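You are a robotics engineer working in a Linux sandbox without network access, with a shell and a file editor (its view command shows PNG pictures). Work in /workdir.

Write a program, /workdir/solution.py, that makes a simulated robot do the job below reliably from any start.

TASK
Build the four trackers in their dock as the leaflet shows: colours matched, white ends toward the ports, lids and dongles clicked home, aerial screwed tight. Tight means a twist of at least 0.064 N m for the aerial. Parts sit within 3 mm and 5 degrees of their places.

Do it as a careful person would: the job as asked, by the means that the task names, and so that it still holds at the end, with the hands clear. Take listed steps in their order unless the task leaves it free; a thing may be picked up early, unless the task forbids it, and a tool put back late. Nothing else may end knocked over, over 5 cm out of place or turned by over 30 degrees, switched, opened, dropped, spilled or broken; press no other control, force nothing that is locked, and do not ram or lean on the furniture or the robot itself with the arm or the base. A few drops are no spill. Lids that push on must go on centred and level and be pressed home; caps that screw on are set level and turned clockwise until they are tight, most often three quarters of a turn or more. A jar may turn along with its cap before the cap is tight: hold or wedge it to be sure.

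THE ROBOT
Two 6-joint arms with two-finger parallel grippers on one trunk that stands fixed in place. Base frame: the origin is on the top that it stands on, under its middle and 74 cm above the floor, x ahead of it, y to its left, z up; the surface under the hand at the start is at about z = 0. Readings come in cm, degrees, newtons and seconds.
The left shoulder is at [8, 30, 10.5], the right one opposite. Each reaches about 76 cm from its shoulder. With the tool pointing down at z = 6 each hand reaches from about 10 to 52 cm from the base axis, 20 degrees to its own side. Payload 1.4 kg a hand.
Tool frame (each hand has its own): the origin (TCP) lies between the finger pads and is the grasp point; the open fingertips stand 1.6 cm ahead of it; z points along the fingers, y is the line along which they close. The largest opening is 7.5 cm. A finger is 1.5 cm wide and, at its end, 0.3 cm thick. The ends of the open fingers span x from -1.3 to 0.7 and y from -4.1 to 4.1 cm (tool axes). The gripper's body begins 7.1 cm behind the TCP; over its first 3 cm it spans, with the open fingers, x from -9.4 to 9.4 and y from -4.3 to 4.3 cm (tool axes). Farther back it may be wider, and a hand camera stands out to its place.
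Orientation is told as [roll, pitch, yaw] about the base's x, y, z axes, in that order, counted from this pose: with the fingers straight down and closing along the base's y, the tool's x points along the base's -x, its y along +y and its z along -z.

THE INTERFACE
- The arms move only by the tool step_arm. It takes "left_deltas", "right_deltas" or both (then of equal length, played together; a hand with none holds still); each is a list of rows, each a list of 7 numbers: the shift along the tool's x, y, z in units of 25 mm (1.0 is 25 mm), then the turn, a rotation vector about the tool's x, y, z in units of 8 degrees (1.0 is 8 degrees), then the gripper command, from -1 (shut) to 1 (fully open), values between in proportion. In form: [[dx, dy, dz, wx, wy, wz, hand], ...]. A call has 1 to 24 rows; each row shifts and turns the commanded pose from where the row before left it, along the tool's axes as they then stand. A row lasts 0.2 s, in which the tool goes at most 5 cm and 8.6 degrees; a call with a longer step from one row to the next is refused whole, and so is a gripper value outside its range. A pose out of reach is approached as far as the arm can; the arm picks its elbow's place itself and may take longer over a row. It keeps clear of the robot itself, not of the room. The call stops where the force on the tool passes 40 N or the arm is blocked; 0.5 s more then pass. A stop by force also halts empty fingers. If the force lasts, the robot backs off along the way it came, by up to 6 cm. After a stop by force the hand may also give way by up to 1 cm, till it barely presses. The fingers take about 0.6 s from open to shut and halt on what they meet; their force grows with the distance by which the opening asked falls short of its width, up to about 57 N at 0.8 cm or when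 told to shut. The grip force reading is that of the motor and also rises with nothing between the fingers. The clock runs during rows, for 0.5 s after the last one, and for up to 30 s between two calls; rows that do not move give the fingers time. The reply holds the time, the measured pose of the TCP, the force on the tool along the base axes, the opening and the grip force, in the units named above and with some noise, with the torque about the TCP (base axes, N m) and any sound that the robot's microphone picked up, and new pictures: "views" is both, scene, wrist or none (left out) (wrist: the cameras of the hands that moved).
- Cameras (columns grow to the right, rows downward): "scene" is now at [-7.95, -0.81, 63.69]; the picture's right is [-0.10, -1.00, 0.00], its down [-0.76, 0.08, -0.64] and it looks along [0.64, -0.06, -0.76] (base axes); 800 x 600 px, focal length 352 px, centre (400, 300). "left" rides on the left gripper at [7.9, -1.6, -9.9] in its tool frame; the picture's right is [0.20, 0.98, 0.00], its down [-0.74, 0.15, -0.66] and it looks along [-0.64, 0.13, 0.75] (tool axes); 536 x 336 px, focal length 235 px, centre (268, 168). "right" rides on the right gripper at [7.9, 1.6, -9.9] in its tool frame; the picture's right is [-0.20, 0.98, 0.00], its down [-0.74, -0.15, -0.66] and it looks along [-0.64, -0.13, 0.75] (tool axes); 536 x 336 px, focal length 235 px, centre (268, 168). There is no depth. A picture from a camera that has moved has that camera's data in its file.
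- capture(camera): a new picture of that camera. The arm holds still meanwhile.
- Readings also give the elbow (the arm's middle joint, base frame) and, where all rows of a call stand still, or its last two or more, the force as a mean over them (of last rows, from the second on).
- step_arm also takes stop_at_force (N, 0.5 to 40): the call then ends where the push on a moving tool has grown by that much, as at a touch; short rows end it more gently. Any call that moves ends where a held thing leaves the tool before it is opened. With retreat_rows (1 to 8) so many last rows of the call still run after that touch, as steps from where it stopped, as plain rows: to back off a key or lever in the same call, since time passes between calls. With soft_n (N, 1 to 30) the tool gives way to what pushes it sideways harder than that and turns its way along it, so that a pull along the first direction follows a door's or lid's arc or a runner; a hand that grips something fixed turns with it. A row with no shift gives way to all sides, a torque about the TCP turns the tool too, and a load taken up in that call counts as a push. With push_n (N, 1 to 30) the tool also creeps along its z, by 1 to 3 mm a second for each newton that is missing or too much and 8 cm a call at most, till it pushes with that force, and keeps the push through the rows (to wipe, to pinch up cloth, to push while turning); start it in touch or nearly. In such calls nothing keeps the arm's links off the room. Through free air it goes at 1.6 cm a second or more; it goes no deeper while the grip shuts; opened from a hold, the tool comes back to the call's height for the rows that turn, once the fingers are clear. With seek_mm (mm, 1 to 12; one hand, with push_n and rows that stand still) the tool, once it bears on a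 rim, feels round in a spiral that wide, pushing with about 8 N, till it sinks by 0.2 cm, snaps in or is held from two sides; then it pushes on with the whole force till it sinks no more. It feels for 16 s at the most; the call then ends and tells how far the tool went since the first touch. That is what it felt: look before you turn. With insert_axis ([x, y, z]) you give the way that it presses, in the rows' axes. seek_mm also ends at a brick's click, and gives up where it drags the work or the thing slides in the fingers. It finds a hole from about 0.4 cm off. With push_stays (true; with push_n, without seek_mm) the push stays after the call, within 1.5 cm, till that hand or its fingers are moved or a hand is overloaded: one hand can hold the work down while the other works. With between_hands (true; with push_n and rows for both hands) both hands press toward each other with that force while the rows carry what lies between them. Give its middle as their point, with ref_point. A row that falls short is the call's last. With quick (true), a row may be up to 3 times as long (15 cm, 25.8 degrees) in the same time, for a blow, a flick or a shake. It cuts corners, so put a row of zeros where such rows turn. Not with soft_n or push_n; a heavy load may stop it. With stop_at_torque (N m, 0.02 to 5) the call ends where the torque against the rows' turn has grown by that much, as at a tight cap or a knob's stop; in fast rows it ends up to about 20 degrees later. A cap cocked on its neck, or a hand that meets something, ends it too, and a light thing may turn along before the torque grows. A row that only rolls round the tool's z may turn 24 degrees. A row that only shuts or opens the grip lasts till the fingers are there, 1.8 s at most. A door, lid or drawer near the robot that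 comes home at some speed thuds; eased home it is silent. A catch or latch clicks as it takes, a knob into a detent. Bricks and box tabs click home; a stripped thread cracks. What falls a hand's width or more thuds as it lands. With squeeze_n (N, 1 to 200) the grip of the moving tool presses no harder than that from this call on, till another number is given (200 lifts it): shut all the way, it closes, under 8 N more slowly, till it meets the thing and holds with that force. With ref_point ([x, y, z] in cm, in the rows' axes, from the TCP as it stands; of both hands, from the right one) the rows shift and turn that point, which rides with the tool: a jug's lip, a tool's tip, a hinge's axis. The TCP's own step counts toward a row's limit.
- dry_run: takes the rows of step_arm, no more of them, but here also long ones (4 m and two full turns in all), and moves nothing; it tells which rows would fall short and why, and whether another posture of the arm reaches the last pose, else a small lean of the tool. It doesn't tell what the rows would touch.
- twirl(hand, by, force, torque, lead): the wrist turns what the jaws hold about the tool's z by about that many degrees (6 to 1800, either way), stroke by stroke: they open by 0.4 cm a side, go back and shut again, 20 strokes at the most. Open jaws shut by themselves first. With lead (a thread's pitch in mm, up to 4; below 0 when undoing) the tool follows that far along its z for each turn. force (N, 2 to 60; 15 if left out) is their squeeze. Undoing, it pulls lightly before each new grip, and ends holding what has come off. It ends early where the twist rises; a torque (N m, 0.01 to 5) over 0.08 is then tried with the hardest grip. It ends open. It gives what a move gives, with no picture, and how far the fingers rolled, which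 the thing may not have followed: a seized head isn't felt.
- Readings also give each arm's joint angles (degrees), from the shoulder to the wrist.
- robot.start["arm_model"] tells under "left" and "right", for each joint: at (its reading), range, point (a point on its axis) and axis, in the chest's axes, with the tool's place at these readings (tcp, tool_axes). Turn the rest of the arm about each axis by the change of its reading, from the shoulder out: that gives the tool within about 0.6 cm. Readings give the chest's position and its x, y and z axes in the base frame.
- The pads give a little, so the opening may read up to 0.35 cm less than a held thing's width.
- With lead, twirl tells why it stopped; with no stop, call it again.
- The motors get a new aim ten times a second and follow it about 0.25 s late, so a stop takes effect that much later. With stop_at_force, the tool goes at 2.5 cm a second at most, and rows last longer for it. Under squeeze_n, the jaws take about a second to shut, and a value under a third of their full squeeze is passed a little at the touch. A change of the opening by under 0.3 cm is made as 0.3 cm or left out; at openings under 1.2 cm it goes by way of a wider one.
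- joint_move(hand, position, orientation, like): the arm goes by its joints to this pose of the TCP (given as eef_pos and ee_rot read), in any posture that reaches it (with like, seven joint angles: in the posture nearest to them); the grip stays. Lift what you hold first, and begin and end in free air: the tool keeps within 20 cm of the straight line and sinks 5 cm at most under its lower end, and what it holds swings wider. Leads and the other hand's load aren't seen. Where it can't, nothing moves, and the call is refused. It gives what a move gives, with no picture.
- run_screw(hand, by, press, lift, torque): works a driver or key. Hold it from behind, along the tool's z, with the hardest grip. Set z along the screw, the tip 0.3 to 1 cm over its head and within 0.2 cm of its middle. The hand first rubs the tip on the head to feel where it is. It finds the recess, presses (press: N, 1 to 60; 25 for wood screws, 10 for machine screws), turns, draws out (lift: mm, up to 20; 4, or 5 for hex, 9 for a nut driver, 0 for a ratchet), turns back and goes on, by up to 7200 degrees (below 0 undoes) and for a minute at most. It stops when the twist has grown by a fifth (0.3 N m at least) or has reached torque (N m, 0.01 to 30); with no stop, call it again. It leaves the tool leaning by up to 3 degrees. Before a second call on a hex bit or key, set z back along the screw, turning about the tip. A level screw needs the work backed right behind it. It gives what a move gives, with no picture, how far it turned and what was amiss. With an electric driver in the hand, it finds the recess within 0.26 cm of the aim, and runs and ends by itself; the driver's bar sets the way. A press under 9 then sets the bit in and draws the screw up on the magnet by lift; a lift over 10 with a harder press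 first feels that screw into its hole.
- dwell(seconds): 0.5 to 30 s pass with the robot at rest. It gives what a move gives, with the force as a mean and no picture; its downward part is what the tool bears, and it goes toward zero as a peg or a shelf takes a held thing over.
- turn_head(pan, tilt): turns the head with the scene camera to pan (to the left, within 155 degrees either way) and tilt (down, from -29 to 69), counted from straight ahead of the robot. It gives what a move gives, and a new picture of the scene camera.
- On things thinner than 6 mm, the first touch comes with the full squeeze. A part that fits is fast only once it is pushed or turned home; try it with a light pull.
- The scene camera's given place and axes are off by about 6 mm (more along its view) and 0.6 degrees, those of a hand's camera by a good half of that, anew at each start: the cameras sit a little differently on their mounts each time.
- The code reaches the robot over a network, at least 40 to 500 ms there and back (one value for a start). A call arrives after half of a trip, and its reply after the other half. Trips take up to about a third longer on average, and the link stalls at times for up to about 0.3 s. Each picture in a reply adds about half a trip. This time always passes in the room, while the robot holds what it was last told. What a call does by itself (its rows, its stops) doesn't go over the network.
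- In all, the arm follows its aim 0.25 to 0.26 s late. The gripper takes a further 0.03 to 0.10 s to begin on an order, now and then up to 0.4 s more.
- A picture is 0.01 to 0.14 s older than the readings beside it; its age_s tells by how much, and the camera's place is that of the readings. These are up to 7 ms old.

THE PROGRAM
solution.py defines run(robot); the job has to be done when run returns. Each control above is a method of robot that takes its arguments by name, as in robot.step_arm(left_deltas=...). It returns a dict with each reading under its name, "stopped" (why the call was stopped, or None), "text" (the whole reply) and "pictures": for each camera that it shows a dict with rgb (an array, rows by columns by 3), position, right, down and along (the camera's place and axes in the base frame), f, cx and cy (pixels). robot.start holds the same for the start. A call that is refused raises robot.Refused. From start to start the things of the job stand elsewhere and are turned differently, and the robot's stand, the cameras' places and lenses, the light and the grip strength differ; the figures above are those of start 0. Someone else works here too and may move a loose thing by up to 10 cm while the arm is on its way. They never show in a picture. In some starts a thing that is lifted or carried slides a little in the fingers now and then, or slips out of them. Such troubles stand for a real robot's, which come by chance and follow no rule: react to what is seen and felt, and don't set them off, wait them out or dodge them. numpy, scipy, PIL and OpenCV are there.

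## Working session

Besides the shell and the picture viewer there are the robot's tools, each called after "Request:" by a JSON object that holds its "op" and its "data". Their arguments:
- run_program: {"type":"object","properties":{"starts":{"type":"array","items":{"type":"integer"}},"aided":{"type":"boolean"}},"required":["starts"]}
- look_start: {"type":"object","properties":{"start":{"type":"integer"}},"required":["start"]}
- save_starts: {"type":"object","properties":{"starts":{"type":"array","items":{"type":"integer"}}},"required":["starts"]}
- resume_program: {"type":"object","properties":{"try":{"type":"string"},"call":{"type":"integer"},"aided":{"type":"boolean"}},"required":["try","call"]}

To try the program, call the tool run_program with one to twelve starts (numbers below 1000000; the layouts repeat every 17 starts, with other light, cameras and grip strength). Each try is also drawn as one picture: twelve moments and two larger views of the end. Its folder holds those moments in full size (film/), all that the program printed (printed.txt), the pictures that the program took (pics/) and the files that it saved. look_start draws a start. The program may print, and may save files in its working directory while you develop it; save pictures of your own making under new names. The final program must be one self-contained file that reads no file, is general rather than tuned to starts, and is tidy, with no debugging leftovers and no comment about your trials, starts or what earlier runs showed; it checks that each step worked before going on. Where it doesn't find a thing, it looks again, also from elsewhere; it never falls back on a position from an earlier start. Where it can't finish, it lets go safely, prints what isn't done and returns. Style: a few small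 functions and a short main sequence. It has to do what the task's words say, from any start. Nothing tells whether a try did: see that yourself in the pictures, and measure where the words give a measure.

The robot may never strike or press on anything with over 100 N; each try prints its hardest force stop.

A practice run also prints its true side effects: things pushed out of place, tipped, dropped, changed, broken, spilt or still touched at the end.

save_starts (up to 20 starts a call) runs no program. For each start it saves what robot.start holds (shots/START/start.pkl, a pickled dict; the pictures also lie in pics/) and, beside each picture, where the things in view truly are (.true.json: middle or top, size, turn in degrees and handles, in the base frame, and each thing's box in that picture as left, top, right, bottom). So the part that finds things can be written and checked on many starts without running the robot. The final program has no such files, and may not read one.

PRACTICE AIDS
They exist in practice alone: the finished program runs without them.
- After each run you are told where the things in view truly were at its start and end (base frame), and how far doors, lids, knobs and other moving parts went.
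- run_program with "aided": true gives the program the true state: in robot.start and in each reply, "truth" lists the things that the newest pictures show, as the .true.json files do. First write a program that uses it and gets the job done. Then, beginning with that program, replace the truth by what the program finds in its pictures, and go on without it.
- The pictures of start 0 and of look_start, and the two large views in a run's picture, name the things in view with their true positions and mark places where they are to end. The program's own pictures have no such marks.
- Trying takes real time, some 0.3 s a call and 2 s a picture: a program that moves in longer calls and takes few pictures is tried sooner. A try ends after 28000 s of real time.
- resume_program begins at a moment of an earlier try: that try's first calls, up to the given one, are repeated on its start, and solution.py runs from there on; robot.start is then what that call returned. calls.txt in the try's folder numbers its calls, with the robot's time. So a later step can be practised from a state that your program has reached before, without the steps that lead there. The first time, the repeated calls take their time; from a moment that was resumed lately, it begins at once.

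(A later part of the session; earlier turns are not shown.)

```bash
cd /workdir; cat src/4_arm.py src/5_cell.py
```

```text
# ---------------------------------------------------------------- An arm

SWEEP = np.array([.45, .4, .35, .2, .15, .1])  # about how far a degree of each joint moves the hand


def wander(ends, clear):
    """A way between two postures: random branches grow from both till they meet, then corners are cut."""
    trees = [[[q]] for q in ends]
    nearest = lambda tree, q: tree[norm((np.array([path[-1] for path in tree]) - q) * SWEEP, axis=1).argmin()]
    for n in range(4000):
        aim = np.average([*ends, [ends[n % 2][0], *PARK[1:]]], 0, rng.random(3) ** 2) + rng.normal(0, [25, 30, 30, 35, 30, 35])
        path = nearest(trees[n % 2], aim)
        step = path[-1] + (aim - path[-1]) * min(1, rng.uniform(2, 14) / norm((aim - path[-1]) * SWEEP))
        if clear(path[-1], step):
            trees[n % 2].append(path + [step])
            other = nearest(trees[1 - n % 2], step)
            if clear(step, other[-1]):
                way = (path + [step] + other[::-1])[::1 - n % 2 * 2]
                for i in range(len(way)):
                    del way[i + 1:next((j for j in range(len(way) - 1, i + 1, -1) if clear(way[i], way[j])), 0)]
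                return way
    raise Trouble('an arm found no clear way')


class Arm:
    """One arm, commanded in the joint angles that it reads; `tool` and `solve` link these to its true poses."""

    def __init__(self, cell, name):
        self.cell, self.name, self.side, self.balls = cell, name, SIDE[name], hand_balls(name)
        self.mount = camera_mount(cell.reply['pictures'][name], name)[0]
        self.command, self.opening, self.held, self.refused = self.reading(), 7.5, None, []
        self.assume(np.zeros(18))

    def assume(self, error):
        """Takes it that the base, the joints' zeros and the hand are off by this much."""
        self.base, self.zeros, self.flange = about([6, 30 * self.side, 10.5], pose(error[:6])), error[6:12], pose(error[12:])

    def read(self, what):
        return self.cell.reply[f'{self.name}_{what}']

    def reading(self):
        roll, pitch, yaw = self.read('ee_rot')
        return joints(self.side, shift(*self.read('eef_pos')) @ turn('z', yaw) @ turn('y', pitch) @ turn('x', roll) @ DOWN)

    def frames(self, q):
        F = self.base @ np.array(links(self.side, q + self.zeros))
        F[6] = F[6] @ self.flange
        return F

    def tool(self, q=None):
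        return self.frames(self.reading() if q is None else q)[6]

    def solve(self, T, force=None, point=None):
        """The joint angles for a true tool pose, at which the tool is to exert a force at a point."""
        q = joints(self.side, inv(self.base) @ T @ inv(self.flange)) - self.zeros
        return q if force is None else q + wind_up(self.side, q, force, point)

    def over(self, T, height, least=1.7):
        """Joint angles for a height over a pose: straight above it where the arm reaches that, else leaning back."""
        for straight in (height, min(height, least)):
            q = self.solve(shift(z=straight) @ T)
            if slack(q) > 2.5:
                break
        return q - [0, np.degrees((height - straight) / norm(T[:2, 3] - [6, 30 * self.side])), 0, 0, 0, 0]

    def limbs(self, q):
        """The arm as obstacles."""
        F = self.frames(q)
        return [capsule(F[1, :3, 3], F[2, :3, 3], 5), capsule(apply(F[2], [-4, 0, 0]), F[3, :3, 3], 6),
                capsule(F[3, :3, 3], apply(F[6], [-4, 0, -9]), 6), block(F[6] @ shift(0, 0, -5), [9.5, 7, 7], 1)]

    def spread(self, opening):
        return self.balls[:, :3] + self.balls[:, 4:] * [0, opening / 2, 0]

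    def clearance(self, q, blocks, opening, load=(), floor=0.):
        """The least gap that the arm, with points of a load, keeps from obstacles and the table."""
        F = self.frames(q)
        hand, radii = apply(F[6], np.vstack([self.spread(opening), *load])), np.r_[self.balls[:, 3], np.zeros(len(load))]
        near = blocks[distances(apply(F[6], [[0, 0, -7]]), blocks)[:, 0] < 21]
        gaps = np.minimum(distances(hand, near).min(0, initial=99), hand[:, 2] - floor) - radii
        limb = np.vstack([np.linspace(apply(F[2], [-4, 0, 0]), F[3, :3, 3], 5), F[[2, 4], :3, 3]])
        return min(gaps.min(), distances(limb, blocks).min() - 4.5)

    def self_clearance(self, q, opening):
        """The gap between the hand and the robot's body, as the robot reckons it for a command."""
        F = links(self.side, q)
        body = np.array([*KEEP_OUT, block(F[1] @ shift(z=UPPER / 2), [0, 0, UPPER / 2], 3.3)])
        gap = (distances(apply(F[6], self.spread(opening)), body) - self.balls[:, 3]).min()
        return min([gap] + [2 * norm((q - refused) * SWEEP) - 4 for refused in self.refused])

    # Moving

    def play(self, *legs, look=False, lenient=False, **options):
        """Runs straight in the joints through legs, each its end and its least number of rows.

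        With `lenient` the move may fall short or end early, as when the arm only presses on something.
        """
        way = [self.command]
        for end, least in legs:
            end = np.clip(end, *LIMITS + [[.3], [-.3]])
            path = [links(self.side, q)[6] for q in np.linspace(way[-1], end, 9)]
            pace = np.max([apart(a, b) for a, b in zip(path, path[1:])], axis=0) * 8 / [3.2, 7]
            way += list(np.linspace(way[-1], end, max(least, int(pace.max()) + 1) + 1)[1:])
        path, rest = [links(self.side, q)[6] for q in way[:25]], [(q, 1) for q in way[25:]]
        steps = [vector(inv(a) @ b) / ([2.5] * 3 + [np.radians(8)] * 3) for a, b in zip(path, path[1:])]
        rows = {f'{self.name}_deltas': [[*step.tolist(), self.opening / 3.75 - 1] for step in steps]}
        reply = self.cell.call('step_arm', **rows, **({'views': 'wrist'} if look and not rest else {}), **options)
        self.command = aim = way[len(steps)]
        if reply['stopped'] or 'out of reach' in reply['text']:
            self.anchor()
            if 'left the tool' in reply['text']:
                raise Trouble('it has slipped from the fingers')
            if not lenient and (reply['stopped'] or norm((aim - self.command) * SWEEP) > 1):
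                self.refused += [aim] * ("the robot's body" in reply['text'])
                raise Trouble(f"the {self.name} arm stopped: {reply['stopped'] or 'out of reach'}")
            rest = [] if reply['stopped'] else rest or [(self.command, 1)] * look
        if rest:
            return self.play(*rest, look=look, lenient=lenient, **options)
        return self.shot() if look else None

    def grip(self, opening, **options):
        self.opening = min(opening, 7.5)
        return self.play((self.command, 1), **options)

    def anchor(self):
        """Makes the robot's commanded pose agree with `command` again."""
        self.command = self.reading()
        self.cell.call('joint_move', hand=self.name, position=self.read('eef_pos'), orientation=self.read('ee_rot'),
                       like=self.read('joint angles'))

    def route(self, goal, opening, margin):
        """Joint angles that lead to the goal clear of everything, on as low a way as is found."""
        blocks, ends = self.cell.obstacles(self), np.array([self.command, goal])
        load = apply(self.held.T, CORNERS * self.held.model.half) if self.held else ()
        gap = lambda q: min(self.clearance(q, blocks, opening, load, 1.5), self.self_clearance(q, opening) - .3)
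        least, room = np.array([gap(q) for q in ends]) - .1, min(0, slack(self.command) - .1)

        def clear(a, b):
            return all(slack(q) > room and gap(q) > min(margin, *(least + .04 * abs(q - ends).max(1)))
                       for q in rng.permutation(np.linspace(a, b, int(abs(b - a) @ SWEEP) + 2)))

        lifted = [[self.over(self.tool(q), z) for q in ends] for z in (3, 6, 10)]
        raised = [ends - [0, angle, 0, 0, 0, 0] for angle in (12, 25, 40)]
        for vias in [[], *([np.mean(pair, 0)] for pair in lifted), *lifted, *raised, np.c_[ends[:, :1], [PARK[1:]] * 2]]:
            path = [self.command, *vias, goal]
            if all(slack(q) > 0 for q in vias) and all(clear(a, b) for a, b in zip(path, path[1:])):
                return path[1:]
        return wander(ends, clear)[1:]

    def travel(self, goal, opening=None, margin=1.5, look=False):
        opening = self.opening if opening is None else min(opening, 7.5)
        path = self.route(goal, opening, margin)
        self.opening = opening
        return self.play(*((q, 2) for q in path), look=look)

    def descent(self, T, lag=None, straight=.6):
        """Legs that come down on a pose always in the same way, so that the joints trail by a known lag; and that lag."""
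        aside, q = np.array([.9, 0, 0, 0, 1.2, 1.2]), self.solve(T)
        if lag is None:
            lag = np.clip((q - self.solve(shift(z=1) @ T) - aside) / 2, -FRICTION, FRICTION)
        above = [self.over(T, z, 0) + lag for z in (straight + .9, straight)]
        return [(above[0] + aside, 2), (above[1], 3), (q + lag, 2 + int(straight))], lag

    def hover(self, T, lag=None):
        """Comes down to a pose in free air; gives the picture from there and a better lag."""
        legs, lag = self.descent(T, lag)
        return self.play(*legs, look=True), lag + .6 * (self.solve(T) - self.reading())

    def land(self, T, lag=None):
        """Comes down to a pose and makes up for what it falls short. Tells if no finger was held up on the way."""
        self.play(*self.descent(T, lag, 1.4)[0])
        for tries in range(6):
            miss, twist = (T @ TIP - self.tool() @ TIP)[:3, 3], np.degrees(abs(vector(inv(T) @ self.tool())[3:]))
            if (abs(miss[2]) < .12 and norm(miss) < .3) or twist.max() > 1.5 or tries == 5:
                return miss[2] > -.5 and twist[0] < 1.5
            self.play((self.solve(shift(*.8 * miss) @ self.tool(self.command)), 1))

    def touch_down(self):
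        """Goes down in small steps till the arm stays behind its command. Tells if that was before the fingers got low."""
        first = None
        while (self.tool() @ TIP)[2, 3] > 1.8:
            self.play((self.solve(shift(z=-.4) @ self.tool(self.command)), 2))
            behind = self.tool()[2, 3] - self.tool(self.command)[2, 3]
            first = behind if first is None else first
            if behind > first + .65:
                return True
        return False

    def rise(self, height, look=False):
        T = self.tool(self.command)
        return self.play(*((self.over(T, z), 2) for z in (min(1.5, height / 2), height)), look=look)

    def shot(self):
        q, width = self.reading(), self.read('width')
        hand = [(FINGER[part] + [0, width / 2, 0]) * [1, s, 1] for s in (-1, 1) for part in ([0, 1, 2, 4, 5, 6], [2, 3, 5, 6])]
        hand.append([[x, y, z] for x, z in ((1, -6.5), (0, -14)) for y in (-6.5, 6.5)])
        picture = self.cell.reply['pictures'][self.name]
        hidden = [apply(self.tool(q), part) for part in hand] + [outline(self.limbs(q)[0])]
        return Shot(picture, lambda: self.tool(q) @ self.mount, hidden)


# ---------------------------------------------------------------- The robot and what it knows of its surroundings

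# How far things may be off at first: the dock (x, y, turn), the head's camera, and each arm's base, zeros and hand.
UNKNOWN = np.r_[3, 3, .05, .5, .5, .9, [.009] * 3,
                np.tile([.3, .3, .3, .015, .015, .005, .5, .7, 1, 1.5, 2.5, 2.5, *[.04] * 3, *[.003] * 3], 2)]
UNEXPLAINED = doubt(.06, .06, .05, .12, .12, .12)
SURE, CLOSE = .55, 40  # the quality from which a sighting is trusted, and the distance of a close look
HEAD_AIMS = [(0, 52), (-45, 52), (45, 52), (-100, 69), (100, 69)]
FROM_BASE = norm(abs(PLAN[..., :2] - [6, 0]) - [0, 30], axis=2)


class Cell:
    """Holds the loose things, the fitted ones (in the dock's frame), and a running estimate of all that is UNKNOWN."""

    def __init__(self, robot):
        self.robot, self.reply, self.sounds, self.setbacks, self.slid = robot, robot.start, '', 0, False
        self.arms = [Arm(self, name) for name in SIDE]
        self.loose, self.fitted, self.distrusted, self.origin, self.leaflet, self.focus = [], [], [], None, None, None
        self.belief, self.variance, self.head = np.zeros(45), np.eye(45), np.eye(4)

    def call(self, control, **arguments):
        try:
            self.reply = getattr(self.robot, control)(**arguments)
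        except self.robot.Refused as refusal:
            raise Trouble(f'{control} was refused: {refusal}')
        self.sounds += str(self.reply.get('heard', ''))
        return self.reply

    def assume(self, belief):
        error = belief * UNKNOWN
        self.dock, self.head = self.origin @ pose([*error[:2], 0, 0, 0, error[2]]), pose(error[3:9])
        for arm, part in zip(self.arms, error[9:].reshape(2, 18)):
            arm.assume(part)

    def assembly(self, dock=None):
        """The parts that are in the dock."""
        return [Thing(thing.name, (self.dock if dock is None else dock) @ thing.T) for thing in self.fitted]

    def furniture(self):
        return [block(self.dock @ shift(z=-DOCK_TOP / 2), DOCK.half * [1, 1, .5]),
                block(self.leaflet @ BOARD @ shift(0, 15.3, -3), [21, 15.3, 3]), *STAND]

    def obstacles(self, arm, but=None):
        """What an arm has to keep clear of while the other one is parked."""
        other = self.arms[arm is self.arms[0]]
        blocks = [b for thing in self.loose + self.assembly() if thing is not but for b in thing.blocks()]
        wall = block(self.leaflet @ shift(0, 31), [150, 10, 90])
        return np.array(blocks + self.furniture() + other.limbs(PARK) + [FOOT[other.name], wall])

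    def body(self, *arms):
        blocks = STAND + list(FOOT.values()) + [limb for arm in arms for limb in arm.limbs(arm.reading())]
        return [outline(b) for b in blocks]

    def whim(self):
        """A random cost, so that what has failed is not tried in just the same way again."""
        return rng.uniform(0, 2 * self.setbacks)

    def park(self, but=None):
        for arm in self.arms:
            if arm is not but and abs(arm.command - PARK).max() > 4:
                arm.travel(PARK)

    # Looking

    def sight_dock(self, shot, others=()):
        """Fits the dock in a picture and learns from it. Gives its pose as the picture has it, or None."""
        def expect(belief):
            self.assume(belief)
            return inv(shot.camera()) @ self.dock

        def linearise(belief):
            moved = [expect(belief + step) for step in 1e-3 * np.eye(45)]
            here = expect(belief)
            return here, np.array([vector(inv(here) @ T) for T in moved]).T / 1e-3

        here, H = linearise(self.belief)
        shot.T, others = shot.camera(), [(thing.model, thing.T) for thing in [*self.assembly(), *others]]
        prior = 3 * (H @ self.variance @ H.T + UNEXPLAINED) + doubt(.2, .2, .1, .2, .2, .4)
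        seen, agreed, information = fit_model(shot, DOCK, self.dock, prior, others, self.dock)
        if agreed < .55:
            return None
        seen, noise, belief = inv(shot.T) @ seen, inv(information + 1e-3 * np.eye(6)) + UNEXPLAINED, self.belief
        for again in (True, False):
            gain = self.variance @ H.T @ inv(H @ self.variance @ H.T + noise)
            belief = self.belief + gain @ (vector(inv(here) @ seen) + H @ (belief - self.belief))
            if again:
                here, H = linearise(belief)
        self.belief, self.variance = belief, self.variance - gain @ H @ self.variance + np.diag([1e-5] * 3 + [1e-4] * 42)
        self.assume(belief)
        shot.T = shot.camera()
        return shot.T @ seen

    def distrust(self, thing, at_most=1.):
        """Lowers the trust in a sighting, and in later ones of that place from afar."""
        thing.quality = min(.6 * thing.quality, at_most)
        self.distrusted.append(thing)

    def notice(self, shot, reach):
        """Brings the loose things up to date with a picture, as far as `reach`. Only a close look rules a thing out."""
        eye, fresh = shot.T[:3, 3], []
        for thing in list(self.loose):
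            distance, shown = norm(thing.T[:3, 3] - eye), self.shown(shot, thing)
            if distance < reach and not thing.perched and shown > (.45 if thing.kind == 'rack' else .75):
                again = recognise(shot, thing.name, thing.T, doubt(.7, .7, .15, 1, 1, 3), self.around(thing))
                if again.quality > SURE:
                    self.loose.remove(thing)
                    fresh.append(again)
                elif distance < CLOSE:
                    self.distrust(thing, 2 * again.quality)
        hidden = [outline(b) for b in self.furniture()[:2]] + [apply(t.T, CORNERS * t.model.half) for t in self.assembly()]
        region = (norm(PLAN - eye, axis=2) < reach) & (FROM_BASE < 72) & (apply(inv(self.leaflet), PLAN)[..., 1] < 20)
        view = PlanView(shot, 1, hidden, self.body(), region)
        self.cover = np.where(view.free & (self.cover <= 0), np.where(view.label >= BARE, 1, -1), self.cover)
        fresh += find_things(view, fresh + [thing for thing in self.loose if thing.quality > SURE], self.setbacks > 0)
        for thing in fresh:
            if norm(thing.T[:3, 3] - eye) < CLOSE and thing.quality > SURE:
                self.distrusted = [other for other in self.distrusted if not thing.overlaps(other)]
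            thing.quality *= .6 ** sum(map(thing.overlaps, self.distrusted))
        ranked, self.loose = sorted(fresh + self.loose, key=lambda thing: -thing.quality - .2 * (thing in fresh)), []
        for thing in ranked:
            if thing.quality > (.3 if self.lacks(thing.name, SURE) else SURE) and not any(map(thing.overlaps, self.loose)):
                self.loose.append(thing)

    def count(self, name, quality):
        return sum(thing.name == name and thing.quality > quality for thing in self.loose + self.fitted)

    def lacks(self, name, quality=0):
        return self.count(name, quality) < STOCK[name]

    def shown(self, shot, thing):
        """The share of a thing that a picture should show."""
        eye, points = shot.T[:3, 3], apply(thing.T, thing.model.points)
        depth = render(self.around(thing), eye, unit(points - eye))[0]
        return shot.shows(points) * np.mean(depth > norm(points - eye, axis=1) - 1.5)

    def around(self, thing):
        """The models that may hide a thing or show behind it."""
        others = [t for t in self.loose + self.assembly() if t.name != thing.name or not t.overlaps(thing)]
        near = [(t.model, t.T) for t in others if norm(t.T[:3, 3] - thing.T[:3, 3]) < 12]
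        return near + [(DOCK, self.dock)] * bool(self.off_dock(thing) < 7)

    def off_dock(self, thing):
        return norm(np.maximum(abs(apply(inv(self.dock), thing.T[:3, 3])) - DOCK.half, 0)[:2])

    def head_shot(self, pan, tilt):
        picture = self.call('turn_head', pan=pan, tilt=tilt)['pictures']['scene']
        given = pose(vector(frame(picture['position'], unit(picture['down']), unit(picture['along']))))
        return Shot(picture, lambda: given @ self.head, self.body(*self.arms))

    def survey(self):
        """Looks over the whole table with the head; the arms are parked."""
        shots = [self.head_shot(pan + rng.uniform(-8, 8) * (self.setbacks > 1), tilt) for pan, tilt in HEAD_AIMS]
        if self.origin is None or all([self.sight_dock(shot) is None for shot in shots[:3]]):
            (dock, merit), shot = max(((find_dock(shot), shot) for shot in shots), key=lambda found: found[0][1])
            if merit < .45:
                raise Trouble('the dock is not to be seen')
            dock = fit_model(shot, DOCK, dock, doubt(.5, .5, .6, .6, .6, 1.5))[0]
            self.origin = shift(*dock[:2, 3], DOCK_TOP) @ turn('z', yaw_of(dock))
            self.belief[:3], self.variance[:3], self.variance[:, :3] = 0, 0, 0
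            self.variance[:3, :3] = np.eye(3)
            for shot in shots[:3]:
                self.sight_dock(shot)
        for shot in shots:
            shot.T = shot.camera()
        self.leaflet = max((find_leaflet(shot) for shot in shots[:3]), key=lambda found: found[1])[0]
        self.cover = np.zeros(PLAN.shape[:2], np.float32)  # 1: bare table, -1: something else, 0: not in any picture
        self.visited = []
        for shot in shots:
            self.notice(shot, 115)
        if self.lacks(AERIAL) and not self.setbacks:
            self.loose += [Thing(AERIAL, thing.T @ SOCKET, .5) for thing in self.loose if thing.kind == 'rack']

    def viewpoints(self, arm, target, margin, height):
        """Some postures from which a hand's camera has a point in view, from about this far above."""
        blocks, found = self.obstacles(arm), []
        for _ in range(2500):
            R = turn('z', rng.uniform(0, 360)) @ DOWN @ turn('y', rng.normal(0, 16)) @ turn('x', rng.normal(0, 13))
            camera = R @ arm.mount
            ray = camera[:3, :3] @ [rng.uniform(-.5, .5), rng.uniform(-.45, 0), 1]
            T = shift(*target + ray * rng.uniform(.8, 1.2) * height / min(ray[2], -.01) - camera[:3, 3]) @ R
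            q = arm.solve(T)
            if unit(ray)[2] < -.4 and slack(q) > 5 and arm.clearance(q, blocks, 7.5, floor=1.5) > margin:
                found += [q] * bool(arm.self_clearance(q, 7.5) > 2.5)
            if len(found) == 25:
                break
        return sorted(found, key=lambda q: norm(arm.tool(q)[:3, 3] - target))[:15]

    def view_anew(self, arm, target, margin, height, been):
        """A hand's picture of a point, from a side unlike those that the hand has been at."""
        choices = self.viewpoints(arm, target, margin, height)
        if choices:
            self.park(but=arm)
            been.append(max(choices, key=lambda q: min((norm(q - other) for other in been), default=0)))
            return arm.travel(been[-1], 7.5, margin, look=True)

    def calibrate(self, arm):
        """Shows the dock to a hand's camera from several sides."""
        been, sighted = [], 0
        for _ in range(12):
            shot = self.view_anew(arm, apply(self.dock, [rng.uniform(-8, 8), 0, 0]), 3 if sighted < 2 else 2, 18.5, been)
            sighted += shot is not None and self.sight_dock(shot) is not None
            if sighted == 6:
                return
        if sighted < 3:
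            raise Trouble(f'the {arm.name} hand cannot see the dock')

    def locate(self, lost):
        """Looks from three sides for a part that may have fallen or been knocked over near its last known place."""
        near, been, shots = lost.T[:3, 3] * [1, 1, 0], [], []
        for arm in sorted(self.arms, key=lambda arm: -arm.side * near[1]):
            shots = shots or [shot for _ in range(3) if (shot := self.view_anew(arm, near + [0, 0, 2], 3.5, 21, been))]
        known = [thing for thing in self.loose if thing is not lost]
        for shot in shots:
            shot.free = shot.without([outline(self.furniture()[1])] + self.body() * (lost.name[1] is None))
            self.sight_dock(shot)
        scene = [(DOCK, self.dock), *((t.model, t.T) for t in known + self.assembly() if norm(t.T[:3, 3] - near) < 28)]
        if shots:
            thing = fallen(shots, scene, lost.name, near)
            self.loose = known + [thing] * bool(thing)
            self.distrusted += [lost] * (not thing)

    def explore(self):
        """Looks with a hand at a doubtful thing, or else at the likeliest place that no picture has explained."""
        points, cover = PLAN[::5, ::5], self.cover[::5, ::5]
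        known = self.furniture() + list(FOOT.values()) + [b for thing in self.loose for b in thing.blocks()]
        likely = (distances(points.reshape(-1, 3), np.array(known)).min(0) > 2.5).reshape(cover.shape) & (cover <= 0)
        likely = cv2.blur(np.float32(likely & (FROM_BASE[::5, ::5] < 62)), (4, 4)) * (apply(inv(self.leaflet), points)[..., 1] < 10)
        table = cv2.GaussianBlur(cover, (0, 0), 7) / (cv2.GaussianBlur(abs(cover), (0, 0), 7) + .03)
        likely *= np.exp(4 * table - (norm(points - self.dock[:3, 3], axis=2) / 45) ** 2)
        doubtful = [t.T[:3, 3] for t in sorted(self.loose, key=lambda t: t.quality)
                    if (self.lacks(t.name, SURE) if t.quality <= SURE else self.count(t.name, SURE) > STOCK[t.name])]
        doubtful = [point for point in doubtful if all(norm(point - other) > 2 for other in self.visited)]
        target = doubtful[0] if doubtful else points.reshape(-1, 3)[likely.argmax()]
        self.cover[norm(PLAN - target, axis=2) < 4] = 1
        self.visited.append(target)
        for arm in sorted(self.arms, key=lambda arm: -arm.side * target[1]):
            for q in sorted(self.viewpoints(arm, target, 4, 24), key=lambda q: apart(arm.tool(q), self.dock)[0])[:1]:
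                self.park(but=arm)
                return self.notice(arm.travel(q, 7.5, 2.5, look=True), 42)

    def take_stock(self):
        """Looks for all that the head has not made out."""
        for _ in range(8):
            if any(self.lacks(name, SURE) for name in STOCK):
                self.explore()

    def find(self, name):
        """The loose things of this name, fallen ones before all. If none is known, looks again, and from elsewhere."""
        for search in range(14):
            found = [thing for thing in self.loose if thing.name == name and (thing.quality > SURE or search > 9)]
            if found:
                return [thing for thing in found if thing.perched or thing.upset() or not self.off_dock(thing)][:1] or found
            if search == 1:
                self.park()
                self.survey()
            elif search or any(thing.name == name for thing in self.loose):
                self.explore()
        raise Trouble('it is not to be found')
```

```bash
cd /workdir; cat src/7_work.py
```

```text
# ---------------------------------------------------------------- Handling a part

FIRM, LIGHT = 45, 3  # squeezes: to carry a part, and to let it turn between the pads


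def approach(cell, name, place):
    """Plans a move and brings its hand over the part, till a look from there bears the plan out."""
    for _ in range(8):
        move = plan(cell, cell.find(name), place)
        arm, (spare, high), cell.focus = move.arm, berth(move.thing), move.thing
        cell.park(but=arm)
        cell.notice(arm.travel(arm.over(move.thing.T @ move.grasp.T, high), move.grasp.width + spare, look=True), 28)
        for thing in cell.loose:
            distance, angle = apart(thing.T, move.thing.T)
            if thing.name == name and distance < 1.5 and angle < 15 and thing.quality > SURE:
                if pick_effort(arm, thing, move.grasp, cell.obstacles(arm, but=thing)) < NEVER:
                    cell.focus = thing
                    return move._replace(thing=thing)
    raise Trouble('it is never where it was seen')


def look_closely(cell, shot, thing):
    """A part as a picture from right over it shows it."""
    height, tilt = (.3, 3) if thing.perched else (.08 + .004 * cell.off_dock(thing), .5)
    seen = recognise(shot, thing.name, thing.T, doubt(.35, .35, height, tilt, tilt, 2), cell.around(thing), margin=1.2)
    hidden = cell.shown(shot, thing) < .4
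    if seen.quality < (SURE if hidden else .27) or apart(seen.T, thing.T)[1] > 15:
        if not (thing.perched or hidden):
            raise Trouble('it is not under the hand')
        seen = thing
    if thing.kind in PRINTED and not thing.perched and right_way_up(shot, seen.model, seen.T) < -.04:
        raise Trouble('it lies the other way up')
    return seen.T


def straddle(cell, arm, thing, grasp):
    """Lowers the fingers around a part, as widely open as there is room for. Gives the part's pose."""
    blocks = cell.obstacles(arm, but=thing)
    wider = min((1.2, .6, 0), key=lambda wider: pick_effort(arm, thing, grasp, blocks, wider) - wider)
    arm.opening, T = min(grasp.width + berth(thing)[0] + wider, 7.5), thing.T
    for _ in range(3):
        shot, lag = arm.hover(shift(z=1.6) @ T @ grasp.T)
        T = look_closely(cell, shot, thing)
        if arm.land(T @ grasp.T, lag):
            break
    return T


def take(cell, move):
    arm, grasp, square = move.arm, move.grasp, move.final if move.aside else move.grasp
    T = straddle(cell, arm, move.thing, grasp)
    arm.grip(0, squeeze_n=FIRM)
    least = 1.5 * min(move.thing.model.half) if move.aside else grasp.width - .2
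    if not least < arm.read('width') < grasp.width + .25:
        raise Trouble('the fingers did not close on it')
    offset = vector(inv(arm.tool()) @ T @ grasp.T) * [1, 0, 1, 0, 1, 0]
    arm.held = Thing(move.thing.name, pose(offset) @ inv(square.T))
    cell.loose.remove(move.thing)
    arm.rise(3.5)


def release(arm, spare, high):
    """Takes the load off the hand, opens it and lifts it clear. Gives the picture from there."""
    arm.play((arm.reading(), 2))
    arm.held = None
    arm.grip(arm.read('width') + .2 + spare)
    return arm.rise(high, look=True)


def set_down(cell, arm, T):
    """Puts the held part on the table."""
    thing, tool = Thing(arm.held.name, T), T @ inv(arm.held.T)
    arm.travel(arm.over(tool, 3.3))
    legs, lag = arm.descent(shift(z=.3) @ tool)
    arm.play(*legs, (arm.solve(tool, [0, 0, -1.5], T[:3, 3]) + lag, 3))
    cell.loose.append(thing)
    cell.focus = thing
    release(arm, *berth(thing))


def refit(cell, arm, shot, dock, guesses, enough=.45):
    """Fits the held part from each guess (a pose, its covariance, its pivot and a handicap). Tells how well the best agrees."""
    model, others = HELD[arm.held.name], [(DOCK, dock), *((thing.model, thing.T) for thing in cell.assembly(dock))]
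    fits = [(*fit_model(shot, model, T, spread, others, pivot)[:2], handicap) for T, spread, pivot, handicap in guesses]
    T, agreed, _ = max(fits, key=lambda found: found[1] - found[2], default=(None, 0, 0))
    if agreed > enough:
        arm.held = Thing(arm.held.name, inv(arm.tool()) @ T)
    return agreed


def check_grip(arm):
    if arm.read('width') < .6:
        raise Trouble('it has slipped from the fingers')


def sight(cell, arm, shot):
    """Finds the dock in a hand's picture, and how the part lies in the fingers. Gives the dock's pose."""
    check_grip(arm)
    dock = cell.sight_dock(shot, [Thing(arm.held.name, arm.tool() @ arm.held.T)])
    if dock is None:
        raise Trouble('the dock is not where it was')
    T, pads = arm.tool() @ arm.held.T, arm.tool() @ PAD
    ray = np.r_[unit(PAD[:3, 3] - arm.mount[:3, 3]), 0, 0, 0]
    flat = np.eye(6) - .9 * np.outer(ray, ray) * (arm.held.kind in SLIM)
    guesses = (T, flat @ doubt(.1, .03, .1, .7, 1.5, .7) @ flat, pads, 0), (T, doubt(.4, .04, .4, 1, 7, 1), pads, .08)
    agreed = refit(cell, arm, shot, dock, guesses)
    if agreed < .5 and arm.held.kind == 'dongle':
        turned = [about(pads[:3, 3], pose([0, 0, 0, *np.radians(angle) * pads[:3, 1]])) @ T for angle in range(-48, 49, 8)]
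        refit(cell, arm, shot, dock, [(T, doubt(.3, .04, .3, 1, 5, 1), pads, 0) for T in turned], max(.55, agreed + .15))
    elif agreed < .35:
        raise Trouble('it is not to be seen in the fingers')
    return dock


def gauge(cell, arm, tilts, level):
    """Finds how a slim part lies in the fingers, by the level in the dock's frame that its foot stands on, if any."""
    shot = arm.play((arm.command, 1), look=True)
    check_grip(arm)
    part, tool, guesses = arm.held, arm.tool(), []
    dock = cell.sight_dock(shot, [Thing(part.name, tool @ part.T)])
    dock, sole = cell.dock if dock is None else dock, CORNERS[::2] * [*SEATS[part.kind].corner, part.model.half[2]]
    for tilt in tilts:
        T = tool @ about(PAD[:3, 3], turn('y', tilt_of(part.T) - tilt)) @ part.T
        height = apply(inv(dock) @ T, sole)[:, 2].min()
        if level is None:
            guesses.append((T, doubt(.3, .04, .3, 1, 7, 1), tool @ PAD, 0))
        elif abs(height - level) < .9:
            T = shift(z=level - height) @ T
            foot = shift(*apply(T, sole.mean(0))) @ turn('z', yaw_of(tool))
            guesses.append((T, doubt(.35, .04, .03, 1, 7, 1), foot, abs(height - level) / 8))
    return refit(cell, arm, shot, dock, guesses) > .45


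def stand_up(cell, move):
    """Swings a dongle's plug down: it is held lightly and pushed against the side of the dock."""
    arm, end = move.arm, move.final.tilt
    for _ in range(4):
        start, found = tilt_of(arm.held.T), plan_swing(cell, move, arm.held.T)
        if not found:
            break
        wall, poses = found
        out = wall[:3, 1]
        arm.travel(arm.over(shift(*1.5 * out) @ poses[0], 3.5))
        arm.land(shift(*.6 * out) @ poses[0])
        arm.grip(0, squeeze_n=LIGHT)
        arm.play(*((arm.solve(T, -1.3 * out, apply(T, PAD[:3, 3])), 3) for T in poses), lenient=True)
        for _ in range(10):
            short = (arm.tool() @ PAD - poses[-1] @ PAD)[:3, 3] @ out
            if short < .12:
                break
            arm.play((arm.solve(shift(*-max(.8 * short, .25) * out) @ arm.tool(arm.command)), 2))
        arm.grip(0, squeeze_n=FIRM)
        arm.play((arm.solve(shift(*2 * out + [0, 0, .5]) @ poses[-1]), 4))
        touching = arm.touch_down()
        if not gauge(cell, arm, start + np.linspace(.3, 1.3, 10) * (end - start), -DOCK_TOP if touching else None):
            raise Trouble('it is not to be seen in the fingers')
        arm.rise(4)
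        tilt = tilt_of(arm.held.T)
        tool = shift(z=SEATS['dongle'].rest) @ cell.dock @ move.goal @ grasp_of(move.thing, move.final.yaw, tilt).T
        if touching and (abs(tilt - end) < 7 or abs(tilt - end) < 16 and effort(arm, tool, cell.obstacles(arm), move.grasp.width, 3) < 9):
            return
    raise Trouble('it does not stand up in the fingers')


# ---------------------------------------------------------------- Fitting a part into the dock

def cornered(part, foot, signs, offset, height, tilted):
    """The tool's pose for a held part, off its place and dipped toward one corner of its foot."""
    corner = np.array(SEATS[part.kind].corner)
    lean = tilted * signs * (corner != 0) * np.minimum(14, 5.4 / np.maximum(abs(corner), .1))
    dip = about([*signs * abs(corner), 0], turn('y', lean[0]) @ turn('x', -lean[1]))
    return foot @ shift(*offset * signs * np.sign(corner), height) @ dip @ shift(z=part.model.half[2]) @ inv(part.T)


def feel_in(cell, arm, place, lag):
    """Dips one corner of the held part over the rim, works it into that corner and levels it. Tells if it sank in.

    The pushes go along x and y by turns: a slanting one would stick on the first wall that it meets.
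    """
    part, seat = arm.held, SEATS[arm.held.kind]
    foot, depth = place @ shift(z=seat.rest - part.model.half[2]), seat.rim - seat.rest
    blocks, width, options = cell.obstacles(arm), arm.read('width'), []
    pushes = [(3.5, 0, 4), (3.5, 0, 1), (0, 0, 2), (0, 3.5, 4), (0, 3.5, 1), (0, 0, 2)] * 2 * any(seat.corner)
    stages = [(-.25, depth - .2, 1, [0, 0, -2.5], 3), *((0, depth - .2, 1, [x, y, -2.5], rows) for x, y, rows in pushes),
              (0, depth - .2, 0, [.7, .7, -3], 5), (0, 0, 0, [0, 0, -4], 3)]
    for signs in grid((-1, 1), (-1, 1)):
        axes = foot[:3, :3] * [*signs * np.sign(seat.corner), 1]
        legs = [(arm.solve(cornered(part, foot, signs, *where), axes @ force, foot[:3, 3]) + lag, rows)
                for *where, force, rows in stages]
        start, room = cornered(part, foot, signs, -.25, depth + .1, 1), min(arm.self_clearance(q, width) for q, _ in legs[:7])
        cost = effort(arm, shift(z=-.3) @ start, blocks, width, 1.7) + 20 * max(0, .9 - room)
        options.append((cost + cell.whim(), arm.descent(start, lag)[0] + legs))
    arm.play(*min(options, key=lambda option: option[0])[1], lenient=True)
    miss = (inv(place) @ arm.tool() @ part.T)[:3, 3]
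    return norm(miss[:2]) < .3 and miss[2] - seat.rest < max(.2, depth / 2)


def click_home(cell, arm, place):
    """Presses the held part down, a little harder each time, till it is heard to snap in."""
    tool = arm.tool()
    for force in SEATS[arm.held.kind].push + np.arange(0, 13, 4):
        if 'snap' not in cell.sounds:
            arm.play((arm.solve(tool, [0, 0, -force], place[:3, 3]), 5), lenient=True)
    arm.play((arm.solve(tool), 4))
    return 'snap' in cell.sounds


def insert(cell, arm, goal, click):
    """Brings the held part to its goal in the dock and lets go of it there. Gives the picture from above it."""
    seat, cell.sounds = SEATS[arm.held.kind], ''
    dock = sight(cell, arm, arm.travel(arm.over(cell.dock @ goal @ inv(arm.held.T), seat.rim + 2.5), look=True))
    for tries, along in enumerate((0, 0, .15, -.15, .28, -.28, 0)):  # along the line of sight, a picture tells least
        lag = None
        for _ in range(2):
            q = arm.solve(shift(z=seat.rest) @ dock @ goal @ inv(arm.held.T))
            if slack(q) < 0 or arm.clearance(q, cell.obstacles(arm), arm.read('width')) < -.3:
                raise Trouble('it has turned in the fingers')
            shot, lag = arm.hover(shift(z=seat.rim + .7) @ dock @ goal @ inv(arm.held.T), lag)
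            dock = sight(cell, arm, shot)
        aside = along * unit(arm.tool()[:3, 0] * [1, 1, 0]) + rng.normal(0, .015 * tries, 3) * [1, 1, 0]
        sunk = feel_in(cell, arm, shift(*aside) @ dock @ goal, lag)
        if sunk and (not click or click_home(cell, arm, dock @ goal)):
            return release(arm, seat.spare, berth(arm.held)[1] - 1.5)
        if not sunk and arm.held.kind in SLIM:
            gauge(cell, arm, tilt_of(arm.held.T) + np.arange(-14, 15, 7), seat.z + seat.rim - arm.held.model.half[2])
        cell.setbacks += 1
        arm.play((arm.reading(), 2))
        dock = sight(cell, arm, arm.rise(seat.rim + 1.5, look=True))
    raise Trouble('it does not go in')


def seated(cell, shot, name, goal):
    """Tells if a picture shows a part sitting at its goal in the dock."""
    dock = cell.sight_dock(shot, [Thing(name, cell.dock @ goal)])
    thing = Thing(name, (cell.dock if dock is None else dock) @ goal)
    T, agreed, _ = fit_model(shot, thing.model, thing.T, doubt(.15, .15, .15, 2, 2, 2), cell.around(thing))
    distance, angle = apart(T, thing.T)
    return distance < .4 and angle < 5 if agreed > .5 else 'snap' in cell.sounds


def install(cell, name, place):
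    """Fetches a part and fits it, by way of other places where one grasp cannot do it."""
    for _ in range(10):
        move = approach(cell, name, place)
        take(cell, move)
        if move.aside:
            set_down(cell, move.arm, move.goal)
            continue
        if move.grasp.tilt != move.final.tilt:
            stand_up(cell, move)
        home = apart(move.goal, place)[0] < 1
        shot = insert(cell, move.arm, move.goal, click=home and SEATS[name[0]].push > 0)
        cell.focus = Thing(name, cell.dock @ move.goal)
        if not seated(cell, shot, name, move.goal):
            raise Trouble('it does not sit right')
        if home:
            cell.focus = None
            return cell.fitted.append(Thing(name, move.goal))
        cell.loose.append(cell.focus)
    raise Trouble('it does not get to its place')


def make_room(cell, jobs):
    """Slides the dock a little, once at the most, if the next place in it is too near the robot for a hand."""
    slide = not cell.slid and awkwardness(cell, jobs[:1]) > 6 and plan_slide(cell, jobs)
    if not slide:
        return
    (arm, T, way, length), force, aim, gone = slide, 4, 1, 0
    cell.park(but=arm)
    arm.travel(arm.over(T, 4), 0)
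    arm.land(T)
    cell.slid = True
    while gone < length + .7 and force < 28:
        arm.play((arm.solve(shift(*aim * way) @ T, force * way, apply(T, TIP[:3, 3])), 3), lenient=True)
        gone = (arm.tool() @ TIP - T @ TIP)[:3, 3] @ way
        aim, force = (aim, force + 1) if gone < aim - .1 else (aim + .3, force)
    cell.origin = shift(*max(0, gone - .9) * way) @ cell.origin
    cell.variance[:3, :3] += np.diag([.05, .05, 1])
    cell.assume(cell.belief)
    arm.play((arm.solve(shift(*(gone - 1) * way) @ T), 3))
    cell.sight_dock(arm.rise(6, look=True))
    cell.park()
    cell.survey()


def twirl(cell):
    """Takes the aerial in a fresh, square grip and turns it on. Gives the robot's reply."""
    aerial, options = cell.assembly()[0], []
    for arm in cell.arms:
        blocks = cell.obstacles(arm)
        costs = [pick_effort(arm, aerial, grasp_of(aerial, yaw, 0), blocks) for yaw in range(0, 360, 15)]
        options += [(np.roll(costs, -i + 5)[:11].sum() + 9 * costs[i] + cell.whim(), arm, 15 * i) for i in range(24)]
    _, arm, yaw = min(options, key=lambda option: option[0])
    grasp, (spare, high) = grasp_of(aerial, yaw, 0), berth(aerial)
    cell.park(but=arm)
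    cell.sight_dock(arm.travel(arm.over(aerial.T @ grasp.T, high), grasp.width + spare, look=True))
    straddle(cell, arm, cell.assembly()[0], grasp)
    reply = cell.call('twirl', hand=arm.name, by=600, force=20, torque=.13, lead=.7)
    arm.anchor()
    arm.grip(grasp.width + spare)
    arm.rise(high)
    return reply


def tighten(cell):
    """Screws the aerial down till it stands twice the twist that is asked for in three grips running.

    One would not do: in a crooked grip the twist rises too.
    """
    firm = 0
    for _ in range(12):
        reply = twirl(cell)
        firm = 1 + firm * (reply['fingers rolled'] < 25) if 'rose to the torque' in str(reply['stopped']) else 0
        if firm == 3:
            return
    raise Trouble('the aerial does not come tight')


# ---------------------------------------------------------------- The job

def recover(cell):
    """Frees the hands, puts down what they hold, and parks the arms."""
    for arm in cell.arms:
        if arm.held and arm.read('width') > .6:
            arm.rise(2.5)
            set_down(cell, arm, parking_spot(cell, arm))
        elif abs(arm.command - PARK).max() > 4:
            if arm.held:
                cell.focus, arm.held = Thing(arm.held.name, arm.tool() @ arm.held.T), None
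            release(arm, 1.2 * (arm.read('width') > .6), max(1, 12 - arm.tool()[2, 3]))
    cell.park()


def parking_spot(cell, arm):
    thing, blocks = Thing(arm.held.name, arm.tool() @ arm.held.T), cell.obstacles(arm)
    for T in (spot @ thing.levelled() for spot in free_spots(cell, thing)):
        if effort(arm, T @ inv(arm.held.T), blocks, arm.read('width') + 1.4, 5) < 15:
            return T
    raise Trouble('there is no room to put it down')


def persist(cell, step, *arguments):
    """Does a step; after a mishap, looks for the part and at the table anew, and tries again."""
    for attempt in range(10):
        try:
            if attempt:
                recover(cell)
                if cell.focus:
                    cell.locate(cell.focus)
                    cell.focus = None
                    cell.park()
                cell.survey()
            return step(cell, *arguments)
        except Exception as trouble:
            if attempt == 9:
                raise
            print(f'Trying again: {trouble}.')
            cell.setbacks += 1


def get_ready(cell):
    """Parks the arms, and learns where the things and the hands truly are."""
    for arm in cell.arms:
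        arm.play((np.r_[arm.command[0], PARK[1], arm.command[2:]], 2), (PARK, 2))
    persist(cell, Cell.survey)
    for arm in cell.arms:
        persist(cell, Cell.calibrate, arm)
    cell.park()
    cell.survey()
    persist(cell, Cell.take_stock)


def run(robot):
    cell = Cell(robot)
    todo = [AERIAL, *product(('shell', 'battery', 'lid', 'dongle'), BAYS)]
    try:
        get_ready(cell)
        cramped = lambda colour: norm(abs(apply(cell.dock, [BAYS.get(colour, 0), PORT_Y, 0])[:2] - [6, 0]) - [0, 30])
        todo.sort(key=lambda job: (list(SEATS).index(job[0]), cramped(job[1])))
        while todo:
            jobs = [(job if job in STOCK else (job[0], None), place_of(*job)) for job in todo]
            cell.setbacks = 0
            persist(cell, make_room, jobs)
            persist(cell, install, *jobs[0])
            if todo[0] == AERIAL:
                persist(cell, tighten)
            todo.pop(0)
        cell.park()
    except Exception as trouble:
        print(f'Stopped, because {trouble}. Not done:', ', '.join(f'{colour or "the"} {kind}' for kind, colour in todo))
        try:
            recover(cell)
        except Exception as trouble:
            print(f'The arms stay where they are, because {trouble}.')
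```

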